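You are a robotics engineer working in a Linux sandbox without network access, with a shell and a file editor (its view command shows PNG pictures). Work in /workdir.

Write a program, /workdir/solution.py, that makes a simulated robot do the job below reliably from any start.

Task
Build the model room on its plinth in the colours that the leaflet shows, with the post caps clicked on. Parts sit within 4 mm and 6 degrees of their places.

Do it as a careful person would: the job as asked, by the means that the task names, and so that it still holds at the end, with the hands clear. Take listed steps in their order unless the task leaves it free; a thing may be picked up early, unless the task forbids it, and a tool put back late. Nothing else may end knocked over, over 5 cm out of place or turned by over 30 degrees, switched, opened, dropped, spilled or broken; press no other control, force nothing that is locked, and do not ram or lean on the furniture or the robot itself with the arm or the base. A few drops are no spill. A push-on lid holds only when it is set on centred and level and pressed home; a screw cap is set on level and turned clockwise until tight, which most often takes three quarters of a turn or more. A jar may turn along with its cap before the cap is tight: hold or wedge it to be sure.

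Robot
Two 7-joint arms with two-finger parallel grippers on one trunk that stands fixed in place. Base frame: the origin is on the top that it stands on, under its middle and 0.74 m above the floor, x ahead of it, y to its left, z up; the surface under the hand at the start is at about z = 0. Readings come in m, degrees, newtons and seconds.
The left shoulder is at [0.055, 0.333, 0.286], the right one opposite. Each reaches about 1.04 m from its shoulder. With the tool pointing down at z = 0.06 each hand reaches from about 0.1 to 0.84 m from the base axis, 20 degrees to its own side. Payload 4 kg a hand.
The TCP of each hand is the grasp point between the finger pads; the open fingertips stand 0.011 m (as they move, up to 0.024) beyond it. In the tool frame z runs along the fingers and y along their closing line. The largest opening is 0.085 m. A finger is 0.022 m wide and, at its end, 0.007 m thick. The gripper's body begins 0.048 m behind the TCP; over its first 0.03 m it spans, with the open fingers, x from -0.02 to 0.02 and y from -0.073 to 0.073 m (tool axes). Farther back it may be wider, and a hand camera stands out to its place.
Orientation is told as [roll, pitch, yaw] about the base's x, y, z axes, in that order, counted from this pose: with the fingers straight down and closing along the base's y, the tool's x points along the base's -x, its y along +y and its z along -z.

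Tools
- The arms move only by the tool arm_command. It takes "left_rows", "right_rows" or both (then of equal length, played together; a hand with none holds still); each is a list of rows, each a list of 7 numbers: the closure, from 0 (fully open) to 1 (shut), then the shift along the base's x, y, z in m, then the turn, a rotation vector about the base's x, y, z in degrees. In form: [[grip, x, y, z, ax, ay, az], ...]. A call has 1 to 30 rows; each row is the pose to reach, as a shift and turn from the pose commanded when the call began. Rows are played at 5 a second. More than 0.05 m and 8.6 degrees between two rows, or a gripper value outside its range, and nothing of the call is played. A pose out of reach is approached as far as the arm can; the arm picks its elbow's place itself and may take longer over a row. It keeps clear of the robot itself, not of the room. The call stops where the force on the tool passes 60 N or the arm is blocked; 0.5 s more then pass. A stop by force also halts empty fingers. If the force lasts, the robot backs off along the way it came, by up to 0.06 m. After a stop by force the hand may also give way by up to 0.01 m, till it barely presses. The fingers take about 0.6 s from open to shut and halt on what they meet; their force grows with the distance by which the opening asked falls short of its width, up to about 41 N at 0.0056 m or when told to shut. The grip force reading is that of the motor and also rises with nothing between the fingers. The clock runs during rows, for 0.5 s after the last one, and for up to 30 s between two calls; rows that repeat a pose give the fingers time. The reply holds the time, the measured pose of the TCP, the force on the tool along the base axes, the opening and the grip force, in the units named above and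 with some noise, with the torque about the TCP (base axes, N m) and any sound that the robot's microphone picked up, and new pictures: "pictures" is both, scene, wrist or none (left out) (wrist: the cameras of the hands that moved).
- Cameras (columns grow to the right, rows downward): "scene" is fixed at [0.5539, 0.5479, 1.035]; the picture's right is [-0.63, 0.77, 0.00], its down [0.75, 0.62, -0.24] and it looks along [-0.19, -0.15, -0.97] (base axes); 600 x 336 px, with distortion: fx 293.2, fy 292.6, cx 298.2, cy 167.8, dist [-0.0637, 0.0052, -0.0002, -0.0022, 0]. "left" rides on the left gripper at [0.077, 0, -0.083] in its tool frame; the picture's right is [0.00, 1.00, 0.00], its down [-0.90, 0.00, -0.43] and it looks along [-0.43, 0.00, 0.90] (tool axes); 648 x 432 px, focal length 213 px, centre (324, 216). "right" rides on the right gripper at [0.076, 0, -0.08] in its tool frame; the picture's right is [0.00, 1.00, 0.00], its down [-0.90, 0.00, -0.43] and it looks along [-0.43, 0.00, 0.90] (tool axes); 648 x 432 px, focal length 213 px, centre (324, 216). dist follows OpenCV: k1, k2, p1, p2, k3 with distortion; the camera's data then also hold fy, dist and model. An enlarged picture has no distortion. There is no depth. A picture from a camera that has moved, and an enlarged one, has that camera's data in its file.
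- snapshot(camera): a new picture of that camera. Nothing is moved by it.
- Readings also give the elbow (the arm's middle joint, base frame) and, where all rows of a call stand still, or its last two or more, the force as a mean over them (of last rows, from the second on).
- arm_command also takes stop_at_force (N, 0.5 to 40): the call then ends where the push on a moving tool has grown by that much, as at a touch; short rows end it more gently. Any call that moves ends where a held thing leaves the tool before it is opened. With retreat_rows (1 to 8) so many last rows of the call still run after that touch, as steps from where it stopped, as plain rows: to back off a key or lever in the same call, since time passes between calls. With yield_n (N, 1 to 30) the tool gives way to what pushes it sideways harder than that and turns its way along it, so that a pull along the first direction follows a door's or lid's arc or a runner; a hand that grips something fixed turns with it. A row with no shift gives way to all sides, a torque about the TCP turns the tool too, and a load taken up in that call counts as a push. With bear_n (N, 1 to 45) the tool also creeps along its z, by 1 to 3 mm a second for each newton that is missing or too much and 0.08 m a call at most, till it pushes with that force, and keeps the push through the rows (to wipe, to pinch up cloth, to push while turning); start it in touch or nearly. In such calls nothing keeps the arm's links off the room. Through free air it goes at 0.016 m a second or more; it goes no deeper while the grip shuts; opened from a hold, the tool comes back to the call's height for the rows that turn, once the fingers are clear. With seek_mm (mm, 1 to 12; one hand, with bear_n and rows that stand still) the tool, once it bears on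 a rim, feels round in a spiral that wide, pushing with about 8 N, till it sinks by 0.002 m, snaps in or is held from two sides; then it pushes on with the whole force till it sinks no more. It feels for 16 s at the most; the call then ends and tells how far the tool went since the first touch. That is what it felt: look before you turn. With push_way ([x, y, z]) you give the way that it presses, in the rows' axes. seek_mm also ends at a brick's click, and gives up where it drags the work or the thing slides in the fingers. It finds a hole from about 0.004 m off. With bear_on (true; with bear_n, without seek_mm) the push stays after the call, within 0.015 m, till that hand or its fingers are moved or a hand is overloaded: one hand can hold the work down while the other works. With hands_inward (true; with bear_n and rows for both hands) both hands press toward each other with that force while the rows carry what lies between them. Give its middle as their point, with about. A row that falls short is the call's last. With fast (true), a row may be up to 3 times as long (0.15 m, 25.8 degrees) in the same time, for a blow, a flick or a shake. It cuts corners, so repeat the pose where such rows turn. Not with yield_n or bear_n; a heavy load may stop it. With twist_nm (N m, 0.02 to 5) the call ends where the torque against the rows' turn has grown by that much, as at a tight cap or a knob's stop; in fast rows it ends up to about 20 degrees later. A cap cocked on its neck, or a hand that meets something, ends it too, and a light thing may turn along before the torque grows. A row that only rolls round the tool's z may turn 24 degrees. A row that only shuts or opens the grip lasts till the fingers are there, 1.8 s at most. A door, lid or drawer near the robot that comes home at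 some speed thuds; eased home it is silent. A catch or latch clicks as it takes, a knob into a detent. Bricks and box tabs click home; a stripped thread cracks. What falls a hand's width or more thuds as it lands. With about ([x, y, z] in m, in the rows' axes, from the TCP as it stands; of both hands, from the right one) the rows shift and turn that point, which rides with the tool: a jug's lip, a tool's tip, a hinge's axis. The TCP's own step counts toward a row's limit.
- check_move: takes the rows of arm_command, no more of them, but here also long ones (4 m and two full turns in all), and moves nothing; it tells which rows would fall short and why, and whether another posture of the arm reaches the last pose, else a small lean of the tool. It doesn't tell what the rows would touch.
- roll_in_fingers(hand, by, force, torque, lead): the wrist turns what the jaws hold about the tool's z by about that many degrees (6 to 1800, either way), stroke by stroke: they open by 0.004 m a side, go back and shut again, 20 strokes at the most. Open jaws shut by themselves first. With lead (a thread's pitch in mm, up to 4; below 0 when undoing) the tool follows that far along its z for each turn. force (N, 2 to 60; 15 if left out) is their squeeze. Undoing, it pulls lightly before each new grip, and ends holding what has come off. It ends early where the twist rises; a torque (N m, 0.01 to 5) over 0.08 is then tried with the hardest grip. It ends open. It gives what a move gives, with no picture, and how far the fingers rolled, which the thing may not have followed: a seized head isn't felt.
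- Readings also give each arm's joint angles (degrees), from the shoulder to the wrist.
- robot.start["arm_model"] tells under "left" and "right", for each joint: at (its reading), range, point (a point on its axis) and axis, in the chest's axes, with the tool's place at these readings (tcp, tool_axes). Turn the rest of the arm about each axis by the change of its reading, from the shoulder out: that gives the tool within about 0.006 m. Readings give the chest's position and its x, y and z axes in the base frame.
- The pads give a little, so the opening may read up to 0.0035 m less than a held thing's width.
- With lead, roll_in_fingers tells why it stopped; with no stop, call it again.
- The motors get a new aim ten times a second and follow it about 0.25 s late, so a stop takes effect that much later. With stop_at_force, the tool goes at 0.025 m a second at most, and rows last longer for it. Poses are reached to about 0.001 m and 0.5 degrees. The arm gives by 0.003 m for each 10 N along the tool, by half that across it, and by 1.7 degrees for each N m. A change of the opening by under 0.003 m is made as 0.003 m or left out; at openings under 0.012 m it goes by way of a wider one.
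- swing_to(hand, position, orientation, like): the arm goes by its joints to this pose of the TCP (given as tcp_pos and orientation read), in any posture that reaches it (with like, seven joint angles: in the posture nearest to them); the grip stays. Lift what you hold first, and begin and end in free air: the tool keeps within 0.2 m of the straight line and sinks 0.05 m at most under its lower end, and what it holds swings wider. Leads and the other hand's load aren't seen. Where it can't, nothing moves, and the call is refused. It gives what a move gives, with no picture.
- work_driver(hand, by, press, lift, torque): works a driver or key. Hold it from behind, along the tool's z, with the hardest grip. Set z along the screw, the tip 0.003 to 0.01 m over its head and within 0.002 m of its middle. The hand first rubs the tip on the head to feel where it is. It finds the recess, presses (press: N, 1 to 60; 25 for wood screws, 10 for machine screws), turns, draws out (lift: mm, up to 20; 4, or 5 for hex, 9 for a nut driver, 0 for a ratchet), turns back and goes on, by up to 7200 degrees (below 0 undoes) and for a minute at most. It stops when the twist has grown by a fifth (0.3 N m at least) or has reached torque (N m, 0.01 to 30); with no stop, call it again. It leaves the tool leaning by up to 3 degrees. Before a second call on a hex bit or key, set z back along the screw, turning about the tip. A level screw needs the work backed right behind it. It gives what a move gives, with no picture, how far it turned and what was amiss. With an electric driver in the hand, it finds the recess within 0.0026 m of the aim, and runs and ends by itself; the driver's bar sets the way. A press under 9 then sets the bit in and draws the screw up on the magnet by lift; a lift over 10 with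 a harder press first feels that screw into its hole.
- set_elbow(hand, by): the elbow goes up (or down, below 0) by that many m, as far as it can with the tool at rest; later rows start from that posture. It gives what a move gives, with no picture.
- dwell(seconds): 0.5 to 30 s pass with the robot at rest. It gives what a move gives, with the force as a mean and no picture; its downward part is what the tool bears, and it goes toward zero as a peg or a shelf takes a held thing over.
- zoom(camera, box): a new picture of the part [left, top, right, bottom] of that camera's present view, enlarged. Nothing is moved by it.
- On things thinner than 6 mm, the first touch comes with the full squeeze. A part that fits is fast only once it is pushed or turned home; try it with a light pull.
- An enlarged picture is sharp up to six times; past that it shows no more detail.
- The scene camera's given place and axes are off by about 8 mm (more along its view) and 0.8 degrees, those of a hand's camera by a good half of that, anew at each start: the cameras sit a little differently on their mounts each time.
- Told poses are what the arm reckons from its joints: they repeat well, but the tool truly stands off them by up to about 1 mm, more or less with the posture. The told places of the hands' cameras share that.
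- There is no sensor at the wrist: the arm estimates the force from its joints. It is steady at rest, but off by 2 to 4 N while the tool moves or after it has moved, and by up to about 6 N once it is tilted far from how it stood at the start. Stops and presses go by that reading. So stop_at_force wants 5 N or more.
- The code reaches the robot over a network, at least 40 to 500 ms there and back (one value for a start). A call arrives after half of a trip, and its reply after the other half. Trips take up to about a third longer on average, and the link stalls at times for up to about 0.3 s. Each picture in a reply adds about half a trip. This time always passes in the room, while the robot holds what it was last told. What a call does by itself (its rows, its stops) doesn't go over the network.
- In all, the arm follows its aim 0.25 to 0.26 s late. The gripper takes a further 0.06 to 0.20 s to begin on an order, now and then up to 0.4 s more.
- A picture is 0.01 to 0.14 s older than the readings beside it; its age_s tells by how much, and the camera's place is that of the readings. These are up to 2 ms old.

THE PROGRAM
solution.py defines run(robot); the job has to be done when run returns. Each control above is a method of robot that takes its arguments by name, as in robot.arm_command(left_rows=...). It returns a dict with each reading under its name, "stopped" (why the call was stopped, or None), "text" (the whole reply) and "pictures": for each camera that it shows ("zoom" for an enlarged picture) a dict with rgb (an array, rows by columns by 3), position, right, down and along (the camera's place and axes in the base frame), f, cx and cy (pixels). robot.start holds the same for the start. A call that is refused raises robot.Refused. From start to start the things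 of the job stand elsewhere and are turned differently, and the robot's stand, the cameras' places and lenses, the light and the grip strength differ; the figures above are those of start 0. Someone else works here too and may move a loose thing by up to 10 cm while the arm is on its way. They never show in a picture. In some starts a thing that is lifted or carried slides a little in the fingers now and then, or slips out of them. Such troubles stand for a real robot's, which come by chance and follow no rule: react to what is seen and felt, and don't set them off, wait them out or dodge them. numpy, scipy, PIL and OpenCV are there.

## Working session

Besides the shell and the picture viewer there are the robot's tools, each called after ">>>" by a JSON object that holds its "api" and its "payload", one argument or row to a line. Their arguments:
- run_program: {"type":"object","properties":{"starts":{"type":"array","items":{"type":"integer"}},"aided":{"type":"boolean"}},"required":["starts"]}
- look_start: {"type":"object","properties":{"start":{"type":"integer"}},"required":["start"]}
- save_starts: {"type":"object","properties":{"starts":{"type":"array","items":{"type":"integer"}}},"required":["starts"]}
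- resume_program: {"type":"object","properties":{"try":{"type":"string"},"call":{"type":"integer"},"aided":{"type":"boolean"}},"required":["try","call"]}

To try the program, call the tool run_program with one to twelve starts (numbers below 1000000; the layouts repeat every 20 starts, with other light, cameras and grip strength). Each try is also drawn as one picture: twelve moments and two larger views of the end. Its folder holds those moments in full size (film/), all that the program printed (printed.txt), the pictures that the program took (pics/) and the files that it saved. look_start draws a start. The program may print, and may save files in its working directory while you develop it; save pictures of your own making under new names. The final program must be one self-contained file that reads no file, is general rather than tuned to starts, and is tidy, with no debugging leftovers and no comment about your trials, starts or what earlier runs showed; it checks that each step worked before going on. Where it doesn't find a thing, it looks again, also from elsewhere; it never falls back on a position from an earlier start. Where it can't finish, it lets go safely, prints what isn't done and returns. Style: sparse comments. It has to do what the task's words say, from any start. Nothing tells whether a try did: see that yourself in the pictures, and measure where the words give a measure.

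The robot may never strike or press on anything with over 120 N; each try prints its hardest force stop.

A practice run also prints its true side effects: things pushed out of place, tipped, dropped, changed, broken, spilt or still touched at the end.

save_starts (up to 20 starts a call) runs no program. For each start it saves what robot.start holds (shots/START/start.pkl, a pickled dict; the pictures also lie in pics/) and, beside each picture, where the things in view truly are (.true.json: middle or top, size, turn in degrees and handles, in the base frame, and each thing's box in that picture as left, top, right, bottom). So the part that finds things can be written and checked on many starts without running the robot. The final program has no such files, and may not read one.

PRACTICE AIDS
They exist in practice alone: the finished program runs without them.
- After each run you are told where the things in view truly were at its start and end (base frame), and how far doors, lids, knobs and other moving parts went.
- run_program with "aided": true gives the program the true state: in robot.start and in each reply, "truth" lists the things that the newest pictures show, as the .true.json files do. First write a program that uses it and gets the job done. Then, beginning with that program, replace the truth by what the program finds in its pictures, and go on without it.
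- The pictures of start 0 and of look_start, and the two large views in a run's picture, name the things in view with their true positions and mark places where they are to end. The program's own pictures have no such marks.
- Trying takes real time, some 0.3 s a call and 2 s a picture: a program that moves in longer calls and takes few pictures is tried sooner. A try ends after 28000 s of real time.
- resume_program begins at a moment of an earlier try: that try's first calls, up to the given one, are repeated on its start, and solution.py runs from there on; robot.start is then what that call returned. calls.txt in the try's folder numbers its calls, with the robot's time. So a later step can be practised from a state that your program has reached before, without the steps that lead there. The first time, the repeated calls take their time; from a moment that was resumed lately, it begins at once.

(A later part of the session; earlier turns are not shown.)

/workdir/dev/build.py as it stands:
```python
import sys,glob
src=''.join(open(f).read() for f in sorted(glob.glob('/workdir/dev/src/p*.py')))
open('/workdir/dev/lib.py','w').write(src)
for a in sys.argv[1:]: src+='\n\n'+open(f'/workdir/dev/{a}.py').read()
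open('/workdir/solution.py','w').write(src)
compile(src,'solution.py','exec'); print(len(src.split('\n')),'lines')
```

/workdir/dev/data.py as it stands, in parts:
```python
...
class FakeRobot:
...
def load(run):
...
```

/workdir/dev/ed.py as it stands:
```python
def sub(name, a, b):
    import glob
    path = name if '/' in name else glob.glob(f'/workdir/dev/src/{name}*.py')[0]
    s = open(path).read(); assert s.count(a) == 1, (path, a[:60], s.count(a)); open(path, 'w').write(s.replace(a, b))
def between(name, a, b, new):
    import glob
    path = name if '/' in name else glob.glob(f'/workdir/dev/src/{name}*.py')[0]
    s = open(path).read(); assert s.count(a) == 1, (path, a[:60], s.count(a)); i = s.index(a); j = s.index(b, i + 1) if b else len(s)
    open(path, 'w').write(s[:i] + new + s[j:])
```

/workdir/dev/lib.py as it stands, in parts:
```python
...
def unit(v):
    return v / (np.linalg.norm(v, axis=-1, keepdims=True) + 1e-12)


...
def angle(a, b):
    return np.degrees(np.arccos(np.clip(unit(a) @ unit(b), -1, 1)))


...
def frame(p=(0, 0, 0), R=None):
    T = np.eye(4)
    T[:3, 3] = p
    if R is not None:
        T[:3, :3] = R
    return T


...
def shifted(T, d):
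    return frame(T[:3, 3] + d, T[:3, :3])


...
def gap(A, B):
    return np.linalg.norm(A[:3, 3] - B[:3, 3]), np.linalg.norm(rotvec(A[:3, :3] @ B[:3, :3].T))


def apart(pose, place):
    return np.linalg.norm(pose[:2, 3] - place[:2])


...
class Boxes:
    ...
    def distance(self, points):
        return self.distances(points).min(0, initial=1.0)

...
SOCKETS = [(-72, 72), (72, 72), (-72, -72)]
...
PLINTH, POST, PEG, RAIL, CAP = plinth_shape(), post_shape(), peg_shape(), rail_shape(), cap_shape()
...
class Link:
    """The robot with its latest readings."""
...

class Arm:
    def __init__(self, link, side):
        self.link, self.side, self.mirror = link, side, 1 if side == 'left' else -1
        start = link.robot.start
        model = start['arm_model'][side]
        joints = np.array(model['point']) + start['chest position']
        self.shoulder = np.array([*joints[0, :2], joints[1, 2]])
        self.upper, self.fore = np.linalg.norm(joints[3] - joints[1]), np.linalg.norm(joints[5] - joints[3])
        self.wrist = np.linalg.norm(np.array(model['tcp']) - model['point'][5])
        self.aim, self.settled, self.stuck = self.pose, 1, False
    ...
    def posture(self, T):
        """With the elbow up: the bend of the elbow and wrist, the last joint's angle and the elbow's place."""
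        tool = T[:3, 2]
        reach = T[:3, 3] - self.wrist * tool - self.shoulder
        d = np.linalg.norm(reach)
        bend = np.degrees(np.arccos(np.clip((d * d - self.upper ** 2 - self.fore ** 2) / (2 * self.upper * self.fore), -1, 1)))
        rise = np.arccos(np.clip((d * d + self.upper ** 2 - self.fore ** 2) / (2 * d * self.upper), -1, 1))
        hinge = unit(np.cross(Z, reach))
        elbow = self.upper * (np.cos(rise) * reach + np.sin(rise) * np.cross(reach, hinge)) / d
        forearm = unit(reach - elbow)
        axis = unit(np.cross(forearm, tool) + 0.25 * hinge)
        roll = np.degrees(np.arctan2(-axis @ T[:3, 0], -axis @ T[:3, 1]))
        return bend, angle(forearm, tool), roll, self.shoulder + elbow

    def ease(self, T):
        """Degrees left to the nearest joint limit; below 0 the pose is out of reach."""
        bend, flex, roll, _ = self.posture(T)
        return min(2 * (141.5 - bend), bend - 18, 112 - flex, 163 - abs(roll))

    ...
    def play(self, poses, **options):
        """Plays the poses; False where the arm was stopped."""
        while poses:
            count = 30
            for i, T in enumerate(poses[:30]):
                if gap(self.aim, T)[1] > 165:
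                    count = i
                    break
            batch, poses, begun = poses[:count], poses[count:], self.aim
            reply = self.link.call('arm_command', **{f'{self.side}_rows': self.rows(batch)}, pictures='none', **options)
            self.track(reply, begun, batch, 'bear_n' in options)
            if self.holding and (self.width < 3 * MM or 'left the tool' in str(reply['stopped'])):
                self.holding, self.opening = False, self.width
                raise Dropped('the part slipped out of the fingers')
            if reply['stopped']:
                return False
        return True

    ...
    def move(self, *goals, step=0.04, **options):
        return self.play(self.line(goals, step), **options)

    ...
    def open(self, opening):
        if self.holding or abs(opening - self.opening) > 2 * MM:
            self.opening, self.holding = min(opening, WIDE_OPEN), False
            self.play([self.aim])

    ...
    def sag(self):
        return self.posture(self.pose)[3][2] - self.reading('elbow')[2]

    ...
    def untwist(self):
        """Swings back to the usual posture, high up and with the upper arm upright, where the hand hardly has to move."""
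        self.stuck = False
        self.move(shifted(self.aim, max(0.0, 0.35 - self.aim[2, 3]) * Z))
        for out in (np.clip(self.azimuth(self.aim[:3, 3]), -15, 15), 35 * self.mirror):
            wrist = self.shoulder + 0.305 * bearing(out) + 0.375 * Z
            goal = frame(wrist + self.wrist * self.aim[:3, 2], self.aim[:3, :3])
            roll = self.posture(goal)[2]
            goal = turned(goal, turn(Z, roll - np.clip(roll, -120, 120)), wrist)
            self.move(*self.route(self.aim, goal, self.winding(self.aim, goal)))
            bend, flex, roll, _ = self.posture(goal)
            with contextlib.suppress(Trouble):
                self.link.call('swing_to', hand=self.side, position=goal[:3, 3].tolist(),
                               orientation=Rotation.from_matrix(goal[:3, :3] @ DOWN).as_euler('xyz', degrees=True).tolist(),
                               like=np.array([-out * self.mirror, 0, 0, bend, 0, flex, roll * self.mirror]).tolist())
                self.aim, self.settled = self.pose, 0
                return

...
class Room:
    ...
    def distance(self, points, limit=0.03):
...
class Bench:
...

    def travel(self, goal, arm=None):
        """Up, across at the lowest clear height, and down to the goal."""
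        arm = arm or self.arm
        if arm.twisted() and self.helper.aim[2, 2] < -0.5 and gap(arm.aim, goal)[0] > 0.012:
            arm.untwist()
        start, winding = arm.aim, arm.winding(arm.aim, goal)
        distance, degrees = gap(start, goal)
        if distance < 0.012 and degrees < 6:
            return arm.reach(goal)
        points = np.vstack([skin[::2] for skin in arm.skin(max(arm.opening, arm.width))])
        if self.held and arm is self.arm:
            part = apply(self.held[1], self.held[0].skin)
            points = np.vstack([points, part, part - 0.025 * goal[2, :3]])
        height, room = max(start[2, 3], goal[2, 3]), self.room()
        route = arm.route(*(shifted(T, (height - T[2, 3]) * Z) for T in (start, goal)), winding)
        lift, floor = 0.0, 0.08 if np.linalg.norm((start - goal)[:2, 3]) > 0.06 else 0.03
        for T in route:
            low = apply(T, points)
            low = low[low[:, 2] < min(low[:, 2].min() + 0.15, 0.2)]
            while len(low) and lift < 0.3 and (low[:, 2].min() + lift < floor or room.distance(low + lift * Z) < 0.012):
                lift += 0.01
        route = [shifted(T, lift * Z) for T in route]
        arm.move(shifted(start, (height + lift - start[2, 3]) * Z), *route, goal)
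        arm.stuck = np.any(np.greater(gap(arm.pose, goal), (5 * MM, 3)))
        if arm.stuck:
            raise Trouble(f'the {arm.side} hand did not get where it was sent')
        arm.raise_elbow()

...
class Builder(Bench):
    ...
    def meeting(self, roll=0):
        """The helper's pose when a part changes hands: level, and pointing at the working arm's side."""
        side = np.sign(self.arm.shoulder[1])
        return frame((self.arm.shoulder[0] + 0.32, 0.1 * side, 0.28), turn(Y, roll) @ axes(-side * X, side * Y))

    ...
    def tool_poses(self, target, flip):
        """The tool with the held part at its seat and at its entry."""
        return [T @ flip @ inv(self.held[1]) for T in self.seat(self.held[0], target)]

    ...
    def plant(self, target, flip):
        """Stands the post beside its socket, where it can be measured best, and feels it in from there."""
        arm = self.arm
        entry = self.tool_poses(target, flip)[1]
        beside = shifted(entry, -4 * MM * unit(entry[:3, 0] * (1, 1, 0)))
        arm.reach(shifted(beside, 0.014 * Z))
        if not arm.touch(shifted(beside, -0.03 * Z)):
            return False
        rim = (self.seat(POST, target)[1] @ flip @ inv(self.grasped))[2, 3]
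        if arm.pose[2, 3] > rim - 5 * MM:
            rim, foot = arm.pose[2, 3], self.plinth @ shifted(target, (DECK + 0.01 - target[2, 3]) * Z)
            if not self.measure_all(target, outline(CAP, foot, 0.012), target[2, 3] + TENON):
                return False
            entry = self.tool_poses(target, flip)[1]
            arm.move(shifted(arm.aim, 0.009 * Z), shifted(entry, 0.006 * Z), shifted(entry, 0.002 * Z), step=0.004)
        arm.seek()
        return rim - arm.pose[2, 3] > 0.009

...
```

View /workdir/dev/a.png

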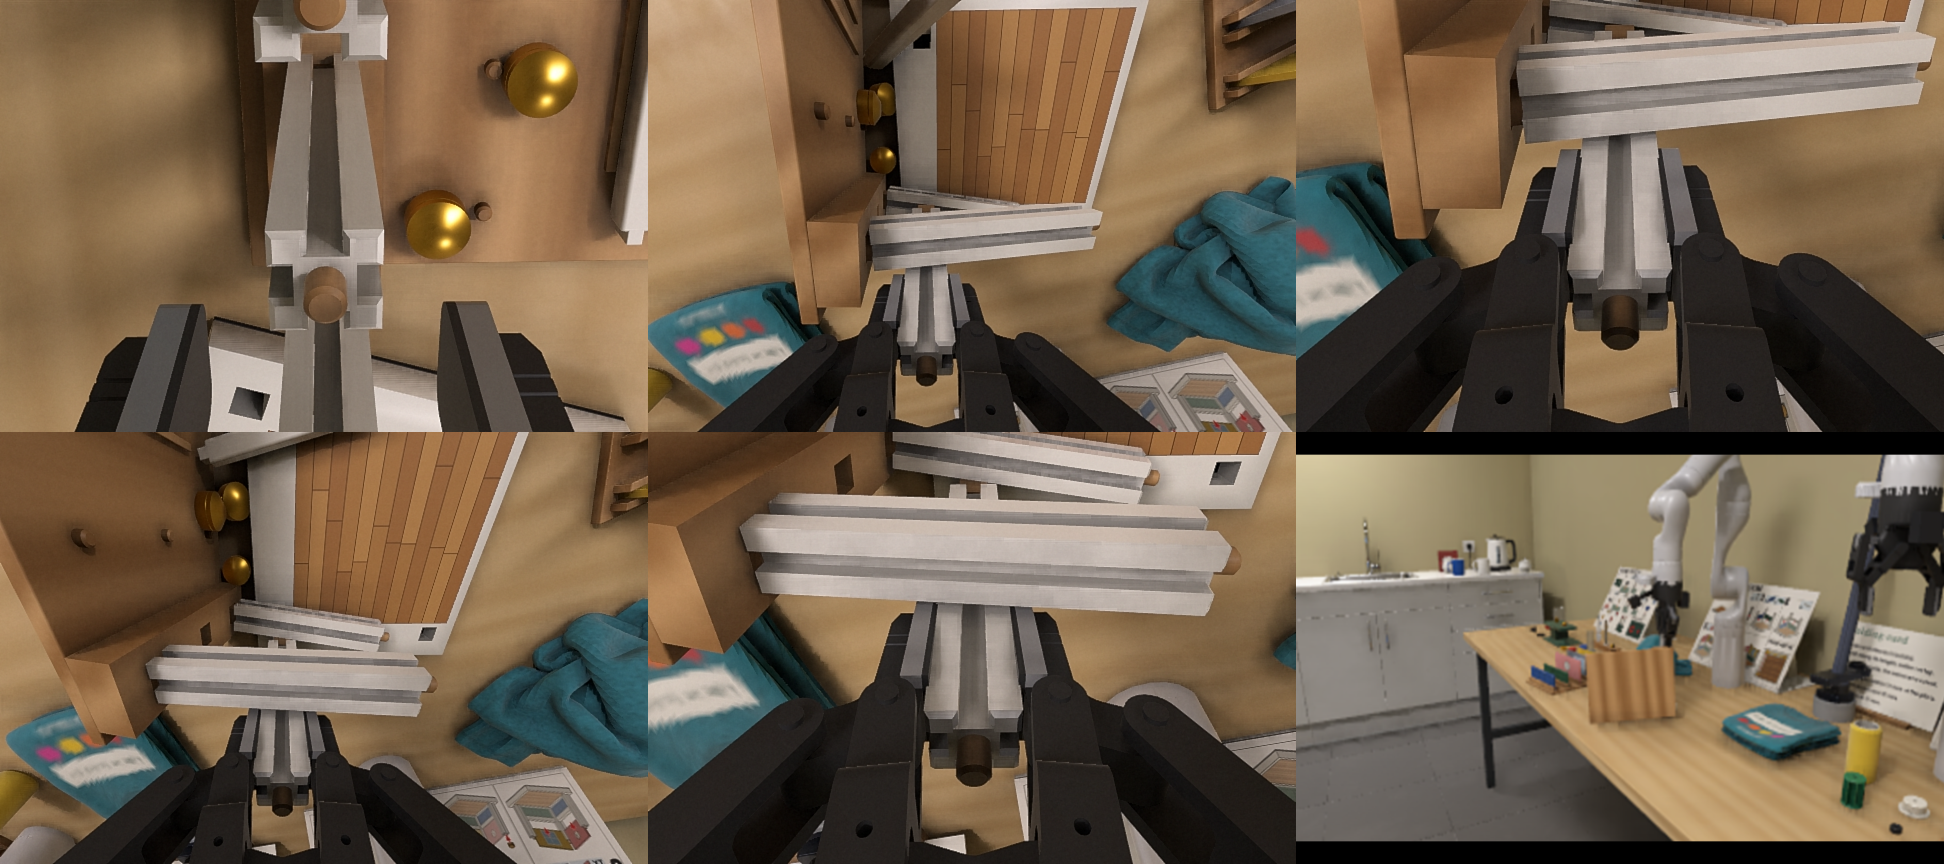

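```bash
cd /workdir && cat > dev/t81.py <<'E'
import re,glob,numpy as np
for f in sorted(glob.glob('/workdir/runs/0[234]*/moves.txt')):
    run=f.split('/')[3]
    if run<'028': continue
    hits=[]
    for l in open(f):
        m=re.search(r'^\[(\d+)\] \w+ (\w) .*J\(([^)]*)\)',l)
        if m:
            J=eval(m[3])
            if abs(J[4])>100 or J[5]<5: hits.append((int(m[1]),m[2],J))
    if hits: print(run,len(hits),hits[0],max(hits,key=lambda h:abs(h[2][4])),'minJ6',min(h[2][5] for h in hits))
E
python3 dev/t81.py; grep -n -B8 -A8 "did not get" runs/040_start301/log.txt | cut -c1-170
```

```text
028_start22 6 (212, 'r', (22, 44, 11, 129, -104, 96, -100)) (217, 'r', (35, 45, 20, 128, -113, 100, -14)) minJ6 92
028_start31 6 (214, 'r', (16, 54, 2, 127, -104, 100, 91)) (215, 'r', (20, 53, -1, 125, -110, 97, 89)) minJ6 80
028_start33 12 (142, 'r', (22, 44, 11, 129, -104, 96, -9)) (147, 'r', (27, 44, 9, 127, -112, 93, -11)) minJ6 86
028_start36 8 (261, 'r', (22, 45, 11, 129, -105, 97, 81)) (263, 'r', (27, 45, 9, 127, -112, 94, 80)) minJ6 0
029_start21 6 (203, 'r', (22, 44, 11, 130, -105, 96, -98)) (208, 'r', (35, 45, 20, 127, -113, 100, -14)) minJ6 93
029_start33 6 (283, 'r', (21, 44, 10, 129, -105, 95, 82)) (284, 'r', (26, 44, 7, 127, -112, 92, 80)) minJ6 84
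029_start43 6 (335, 'r', (20, 49, 9, 128, -105, 100, 86)) (336, 'r', (25, 49, 6, 126, -111, 97, 84)) minJ6 84
030_start51 6 (216, 'r', (20, 48, 8, 129, -105, 97, 85)) (217, 'r', (24, 47, 5, 126, -111, 94, 83)) minJ6 83
030_start53 6 (220, 'r', (22, 46, 10, 129, -105, 97, -98)) (225, 'r', (35, 45, 20, 127, -113, 100, -14)) minJ6 94
030_start56 8 (259, 'r', (23, 44, 12, 129, -105, 96, -100)) (264, 'r', (36, 45, 22, 128, -113, 101, -14)) minJ6 3
033_start62 6 (218, 'r', (24, 43, 13, 130, -105, 96, -100)) (229, 'r', (37, 45, 22, 128, -114, 101, -14)) minJ6 93
033_start76 14 (259, 'r', (23, 49, 11, 129, -106, 102, -94)) (264, 'r', (38, 45, 23, 128, -114, 102, -15)) minJ6 2
036_start71 6 (254, 'r', (23, 42, 12, 129, -104, 94, 79)) (255, 'r', (27, 43, 9, 127, -111, 91, 78)) minJ6 85
036_start73 6 (222, 'r', (24, 42, 13, 130, -105, 94, -101)) (227, 'r', (37, 45, 23, 128, -113, 101, -14)) minJ6 91
036_start96 6 (264, 'r', (21, 44, 10, 129, -104, 94, 81)) (265, 'r', (26, 44, 7, 127, -111, 91, 79)) minJ6 85
039_start116 6 (260, 'r', (25, 42, 15, 130, -105, 95, -102)) (272, 'r', (37, 46, 23, 128, -114, 102, -14)) minJ6 91
039_start82 6 (218, 'r', (23, 42, 12, 130, -105, 93, 79)) (219, 'r', (28, 42, 10, 127, -111, 90, 77)) minJ6 86
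039_start91 6 (216, 'r', (21, 45, 9, 129, -105, 96, 82)) (217, 'r', (25, 45, 6, 127, -111, 92, 80)) minJ6 84
040_start302 6 (215, 'r', (21, 42, 10, 130, -105, 93, 80)) (216, 'r', (26, 43, 7, 128, -111, 90, 79)) minJ6 84
040_start303 6 (155, 'r', (21, 43, 9, 129, -104, 94, 81)) (156, 'r', (25, 43, 7, 127, -111, 90, 80)) minJ6 84
040_start310 56 (178, 'r', (81, 50, 48, 142, -146, 54, -44)) (190, 'r', (71, 13, 34, 98, -176, -74, -175)) minJ6 -85
040_start311 6 (212, 'r', (21, 45, 10, 129, -105, 97, 83)) (213, 'r', (26, 45, 7, 127, -112, 93, 81)) minJ6 84
```

```bash
cd /workdir && grep -n "" runs/040_start301/log.txt | sed -n '/green dado panel/,/left dado rail/p' | cut -c1-200 | head -50; cat runs/040_start301/printed.txt; sed -n 80,135p dev/debug.py
```

```text
79:[214] do =========== green dado panel t=519 cpu=86
80:[220]  inspect -> 
81:       wall/pin q1.06 s0.80 n429 (73.8,641.5,42.4)y-86.2t0.0 true(74,641,42)y-86t0
82:       dado/gre q0.99 s0.84 n338 (30.2,638.6,29.2)y93.9t0.0 true(30,638,29)y-86t0
83:[220]  pick dado/gre q0.99 s0.84 n338 (30.2,638.6,29.2)y93.9t0.0 true(30,638,29)y-86t0 grip(0,0,35) pitch0 cost3.9 open14
84:[225]  pick -> w0.0059
85:[226]  !! do Dropped('the part slipped out of the fingers')
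86:[227]  > arm r  (360.2,-330.7,330.0) F (1.1,0.5,0.0) w 0.0851 the held thing left the tool; the commanded pose is now the measured o 
87:[230] do =========== green dado panel t=550 cpu=89
88:[236]  inspect -> 
89:       wall/pin q1.04 s0.78 n397 (73.9,641.6,42.3)y-86.2t0.0 true(74,641,42)y-86t0
90:       dado/gre q1.00 s0.84 n323 (30.3,636.9,29.0)y93.9t0.0 true(30,636,29)y-86t0
91:[236]  pick dado/gre q1.00 s0.84 n323 (30.3,636.9,29.0)y93.9t0.0 true(30,636,29)y-86t0 grip(0,0,35) pitch0 cost3.9 open14
92:[241]  pick -> w0.0059
93:[245]  measure_hold -> dado/gre q1.08 s0.86 n90 (354.1,351.3,196.6)y178.2t0.1 true(354,351,197)y178t1 hold(-0.7,-0.5,34.9)(0.1,-0.3,-0.1)
94:[245]  measure_pegs -> (-72.0,72.2) (71.9,72.1)
95:[255]  slide_in -> True tcp(350.8,306.7,86.0) seat(351.0,306.8,77.9) (0.008,) true(351,307,51)y178t0
96:[263]  find_in_place -> off(-0.7,0.2,-0.7)t1.1 seat(350.5,307.2,43.0) true(351,307,43)y178t0
97:[269]  press_home -> -0.3 clicks0 true(351,307,43)y178t0
98:[269]  measure_pegs -> (-72.2,72.3) (71.7,72.3) (-72.2,-72.2)
99:[269] do =========== left dado rail t=626 cpu=93
green dado panel: the part slipped out of the fingers
green dado panel: the right hand did not get where it was sent
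The model room is built.
                      plinth=self.plinth, built=list(self.built), held=self.held and (PARTS.index(self.held[0]), self.held[1])))
    return v
Bench.look = _logged_look
def _after_find(s, pose, name, shape, target, views):
    _draw('chk', views, [(shape, s.plinth @ (target if pose is None else pose))])
    return ('NONE' if pose is None else 'off' + _v((pose - target)[:3, 3]) + f't{angle(pose[:3, 2], Z):.1f}') + ' seat' + _v((s.plinth @ target)[:3, 3]) + _true(shape, (s.plinth @ target)[:3, 3])
def _held_true(s):
    return _true(s.held[0], (s.arm.pose @ s.held[1])[:3, 3]) if s.held else ''
_wrap(Bench, 'set_up', None, lambda s, r: f"{s.arm.side} plinth{_v(s.plinth[:3, 3])}y{heading(s.plinth[:3, 0]):.1f}{_true(PLINTH, s.plinth[:3, 3])} cam{_v(twist(s.arm.camera.error)[:3])}{_v(twist(s.arm.camera.error)[3:], 57.3, 2)}")
_wrap(Bench, 'sweep', None, lambda s, r, *a: ' '.join(f"{f.shape.kind[:4]}/{f.shape.colour[:2]}{f.quality:.2f}{_v(f.pose[:2, 3], d=0)}" for f in s.leads))
_wrap(Arm, 'untwist', lambda s: f"{s.side} {s.reading('joint angles')}", lambda s, r: s.reading('joint angles'))
_wrap(Bench, 'inspect', None, _after_inspect)
_wrap(Bench, 'find_plinth', lambda s: '', lambda s, r: _v(s.plinth[:3, 3]) + _true(PLINTH, s.plinth[:3, 3]))
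_wrap(Builder, 'pick', lambda s, t, pose, g, o, *a: f"{_fit(t) if hasattr(t, 'quality') else _v(pose[:3, 3]) + _true(t.shape, pose[:3, 3])} grip{_v(g.tool[:3, 3], d=0)} pitch{angle(g.tool[:3, 2], -Z):.0f} cost{g.cost:.1f} open{o * 1e3:.0f}", lambda s, r, *a: f'w{s.arm.width}')
_wrap(Builder, 'drag', lambda s, T, shift, f: f'{_v(T[:3, 3])} pitch{angle(T[:3, 2], -Z):.0f} by{_v(shift)}')
for _n in ('hand_over', 'take_back', 'set_down'):
    _wrap(Builder, _n, lambda s, *a: '', lambda s, *a: f'w{s.arm.width} {s.helper.width}')
_wrap(Builder, 'put_aside', lambda s, a: a.side, lambda s, r, a: _v(s.lost))
def _score(s, r):
    ts = _S['truth']; pl = [t for t in ts if t['name'] == 'model plinth']
    if not pl: return ''
    P = frame(np.array(pl[0]['centre']) - (0, 0, .011), turn(Z, pl[0]['yaw'])); out = []
    for name, sh, T in STEPS:
        p = apply(P, T[:3, 3]) - (sh is POST) * .005 * Z
        c = [t for t in ts if _NAMES.get(t['name']) is sh]
        t = min(c, key=lambda t: np.linalg.norm(t['centre'] - p)) if c else None
        out.append(f"{np.linalg.norm(t['centre'] - p) * 1e3:.1f}/{t['tilt']}" if t else '?')
    return f"SCORE t={s.link.now['time']:.0f} " + ' '.join(out)
_wrap(Builder, 'check', lambda s: '===========', _score)
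_plan = Builder.plan_grip
def _logged_plan(self, thing, *a):
    r = _plan(self, thing, *a)
    P = lambda t: (PARTS.index(t.shape), t.pose)
    _pk.dump(dict(thing=P(thing), loose=[P(t) for t in self.loose if t is not thing], trays=self.trays, stands=vars(self.stands), other=vars(self.other_hand), plinth=self.plinth,
                  built=list(self.built), tops=self.tops, shunned=self.shunned, side=self.arm.side), open(f"plan{_S['n']}.pkl", 'wb')) if not r or r[0] > 8 else 0
    return r
Builder.plan_grip = _logged_plan
_wrap(Builder, 'measure_hold', None, _after_hold)
_wrap(Builder, 'measure_pegs', None, lambda s, r, names, *a: ' '.join(_v(s.tops[n][:2]) for n in names))
for _n in ('plant', 'slide_in', 'set_on'):
    _wrap(Builder, _n, None, lambda s, r, target, flip, *a: f'{r} tcp{_v(s.arm.pose[:3, 3])} seat{_v(s.tool_poses(target, flip)[0][:3, 3])} {a}' + _held_true(s))
_wrap(Builder, 'find_in_place', None, _after_find)
_wrap(Builder, 'press_home', None, lambda s, r, sh, target, pose: f'{r * 1e3:.1f} clicks{s.link.clicks}' + _true(sh, (s.plinth @ target)[:3, 3]))
_wrap(Builder, 'do', lambda s, name, *a: f"=========== {name} t={s.link.now['time']:.0f} cpu={_time.process_time():.0f}")
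_run = run
def run(robot):
    _S['truth'] = robot.start.get('truth') or []
    try:
        _run(robot)
    except Exception:
        _say(_tb.format_exc()[-1500:]); print('failed')
    _pk.dump(_meta, open('meta.pkl', 'wb'))
```

```bash
cd /workdir/dev && python3 - <<'E'
from ed import *
sub('p6',"part - 0.025 * goal[2, :3]","part - 0.02 * goal[2, :3]")
sub('p6',"room.distance(low + lift * Z) < 0.012)","room.distance(low + lift * Z) < 0.018)")
sub('p6',"lift, floor = 0.0, 0.08 if np.linalg.norm((start - goal)[:2, 3]) > 0.06 else 0.03","lift, floor = 0.0, self.unseen_height() if apart(start, goal[:3, 3]) > 0.06 else 0.03")
sub('p6','''    def travel(self, goal, arm=None):''','''    def unseen_height(self):
        """How high a thing may stand that the room does not hold: as a post does, until all of them are accounted for."""
        shapes = [part[0] for part in (self.held, *self.built.values()) if part]
        shapes += [thing.shape for thing in self.loose if thing.quality > 0.75]
        return 0.08 if shapes.count(POST) >= len(SOCKETS) else 0.17

    def travel(self, goal, arm=None):''')
sub('p4','''        """With the elbow up: the bend of the elbow and wrist, the last joint's angle and the elbow's place."""''','''        """With the elbow up: its bend, the wrist's, the last joint's angle, its place, and how far the wrist is from flipping."""''')
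sub('p4','''        axis = unit(np.cross(forearm, tool) + 0.25 * hinge)
        roll = np.degrees(np.arctan2(-axis @ T[:3, 0], -axis @ T[:3, 1]))
        return bend, angle(forearm, tool), roll, self.shoulder + elbow
''','''        flexing = np.cross(forearm, tool)
        axis = unit(flexing + 0.25 * hinge)
        roll = np.degrees(np.arctan2(-axis @ T[:3, 0], -axis @ T[:3, 1]))
        unflipped = 6 + np.degrees(flexing @ hinge + np.linalg.norm(np.cross(flexing, hinge)))
        return Posture(bend, angle(forearm, tool), roll, unflipped, self.shoulder + elbow)
''')
sub('p4','''        """With the elbow up: its bend, the wrist's, the last joint's angle, its place, and how far the wrist is from flipping."""''','''        """The arm with the tool at this pose and the elbow up."""''')
sub('p4','''class Arm:
''','''# In degrees: the bends of elbow and wrist, the last joint, and what is left before the wrist would bend backward.
Posture = collections.namedtuple('Posture', 'bend flex roll unflipped elbow')


class Arm:
''')
sub('p4','''        bend, flex, roll, _ = self.posture(T)
        return min(2 * (141.5 - bend), bend - 18, 112 - flex, 163 - abs(roll))''','''        bend, flex, roll, unflipped, _ = self.posture(T)
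        return min(2 * (141.5 - bend), bend - 18, 112 - flex, 163 - abs(roll), unflipped)''')
sub('p4',"bend, flex, roll, _ = self.posture(goal)","bend, flex, roll = self.posture(goal)[:3]")
sub('p4',"self.posture(self.pose)[3][2]","self.posture(self.pose).elbow[2]")
import re,glob
for f in glob.glob('src/p*.py'):
    s=open(f).read(); t=re.sub(r'(posture\([\w.]+\))\[2\]',r'\1.roll',s); open(f,'w').write(t)
sub('p4','''            if reply['stopped']:
                return False
''','''            if reply['stopped'] or (poses and np.any(np.greater(gap(self.aim, poses[0]), (0.049, 8.5)))):
                return False
''')
sub('p7','''            entry = self.tool_poses(target, flip)[1]
            arm.move(shifted(arm.aim, 0.009 * Z)''','''            entry = self.tool_poses(target, flip)[1]
            if gap(entry, arm.aim)[1] > 9:
                return False
            arm.move(shifted(arm.aim, 0.009 * Z)''')
E
grep -n "posture(" src/*.py | cut -c1-170; grep -n "def apart" -A3 src/p1*; grep -n "def steps" -A8 src/p1*; cd .. && python3 dev/build.py && cd dev && cat > t82.py <<'E'
from t27 import *
import re
r=FakeRobot(); r.start=pickle.load(open('/workdir/shots/0/start.pkl','rb')); b=Builder(r)
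for roll in range(-135,136,45):
    print(roll,np.round(b.helper.posture(b.meeting(roll))[:4]),round(b.helper.ease(b.meeting(roll))),np.round(b.helper.posture(b.meeting(roll)@frame(-.1*Z))[:4]))
for run in sorted(glob.glob('/workdir/runs/0[34]*_start*')):
    if not glob.glob(run+'/meta.pkl'): continue
    meta=pickle.load(open(run+'/meta.pkl','rb')); s=int(run.split('start')[1])%20
    r.start=pickle.load(open(f'/workdir/shots/{s}/start.pkl','rb')); r.start['pictures']; link=Link(r); arms={k:Arm(link,k) for k in ('left','right')}
    u=[(round(arms[m['side']].posture(m['tool']).unflipped),m['n']) for m in meta]
    if min(u)[0]<22: print(run.split('/')[-1],sorted(u)[:4])
E
python3 t82.py
```

```text
src/p4_arm.py:82:    def posture(self, T):
src/p4_arm.py:100:        bend, flex, roll, unflipped, _ = self.posture(T)
src/p4_arm.py:231:        first = self.posture(start).roll
src/p4_arm.py:236:            rolls = [first] + [self.posture(T).roll for T in self.route(start, goal, winding)[::-3][::-1]]
src/p4_arm.py:241:        return self.posture(self.pose).elbow[2] - self.reading('elbow')[2]
src/p4_arm.py:256:            roll = self.posture(goal).roll
src/p4_arm.py:259:            bend, flex, roll = self.posture(goal)[:3]
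src/p6_job.py:104:        views, roll = [], self.arm.posture(self.arm.aim).roll
src/p6_job.py:111:        yaw = np.clip(-arm.posture(arm.aim).roll, -120, 120)
src/p6_job.py:134:            self.travel(self.vantage(place, np.clip(-self.arm.posture(self.arm.aim).roll, -90, 90), 0.27))
102:def apart(pose, place):
103-    return np.linalg.norm(pose[:2, 3] - place[:2])
104-
105-
117:def steps(A, B, length, degrees=8.2):
118-    n = max(1, int(np.ceil(max(np.divide(gap(A, B), (length, degrees))) - 1e-6)))
119-    return [blend(A, B, (i + 1) / n) for i in range(n)]
120-
121-
122-def tool_down(yaw, pitch=0.0):
123-    """Tool axes; a positive pitch lifts the camera."""
124-    return turn(Z, yaw) @ turn(Y, pitch) @ DOWN
125-
2098 lines
-135 [ 127.   87. -125.   40.] 25 [ 131.   90. -129.   60.]
-90 [127.  87. -80.  40.] 25 [131.  90. -84.  60.]
-45 [127.  87. -35.  40.] 25 [131.  90. -39.  60.]
0 [127.  87.  10.  40.] 25 [131.  90.   6.  60.]
45 [127.  87.  55.  40.] 25 [131.  90.  51.  60.]
90 [127.  87. 100.  40.] 25 [131.  90.  96.  60.]
135 [127.  87. 145.  40.] 18 [131.  90. 141.  60.]
030_start56 [(14, 374), (32, 447), (33, 410), (38, 214)]
033_start76 [(15, 421), (24, 332), (32, 491), (33, 454)]
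036_start75 [(21, 531), (29, 433), (29, 516), (30, 459)]
040_start310 [(-33, 180), (47, 41), (47, 42), (47, 90)]
```

```bash
cd /workdir && cp solution.py dev/sol_040.py && python3 dev/build.py debug
```

```text
2231 lines
```

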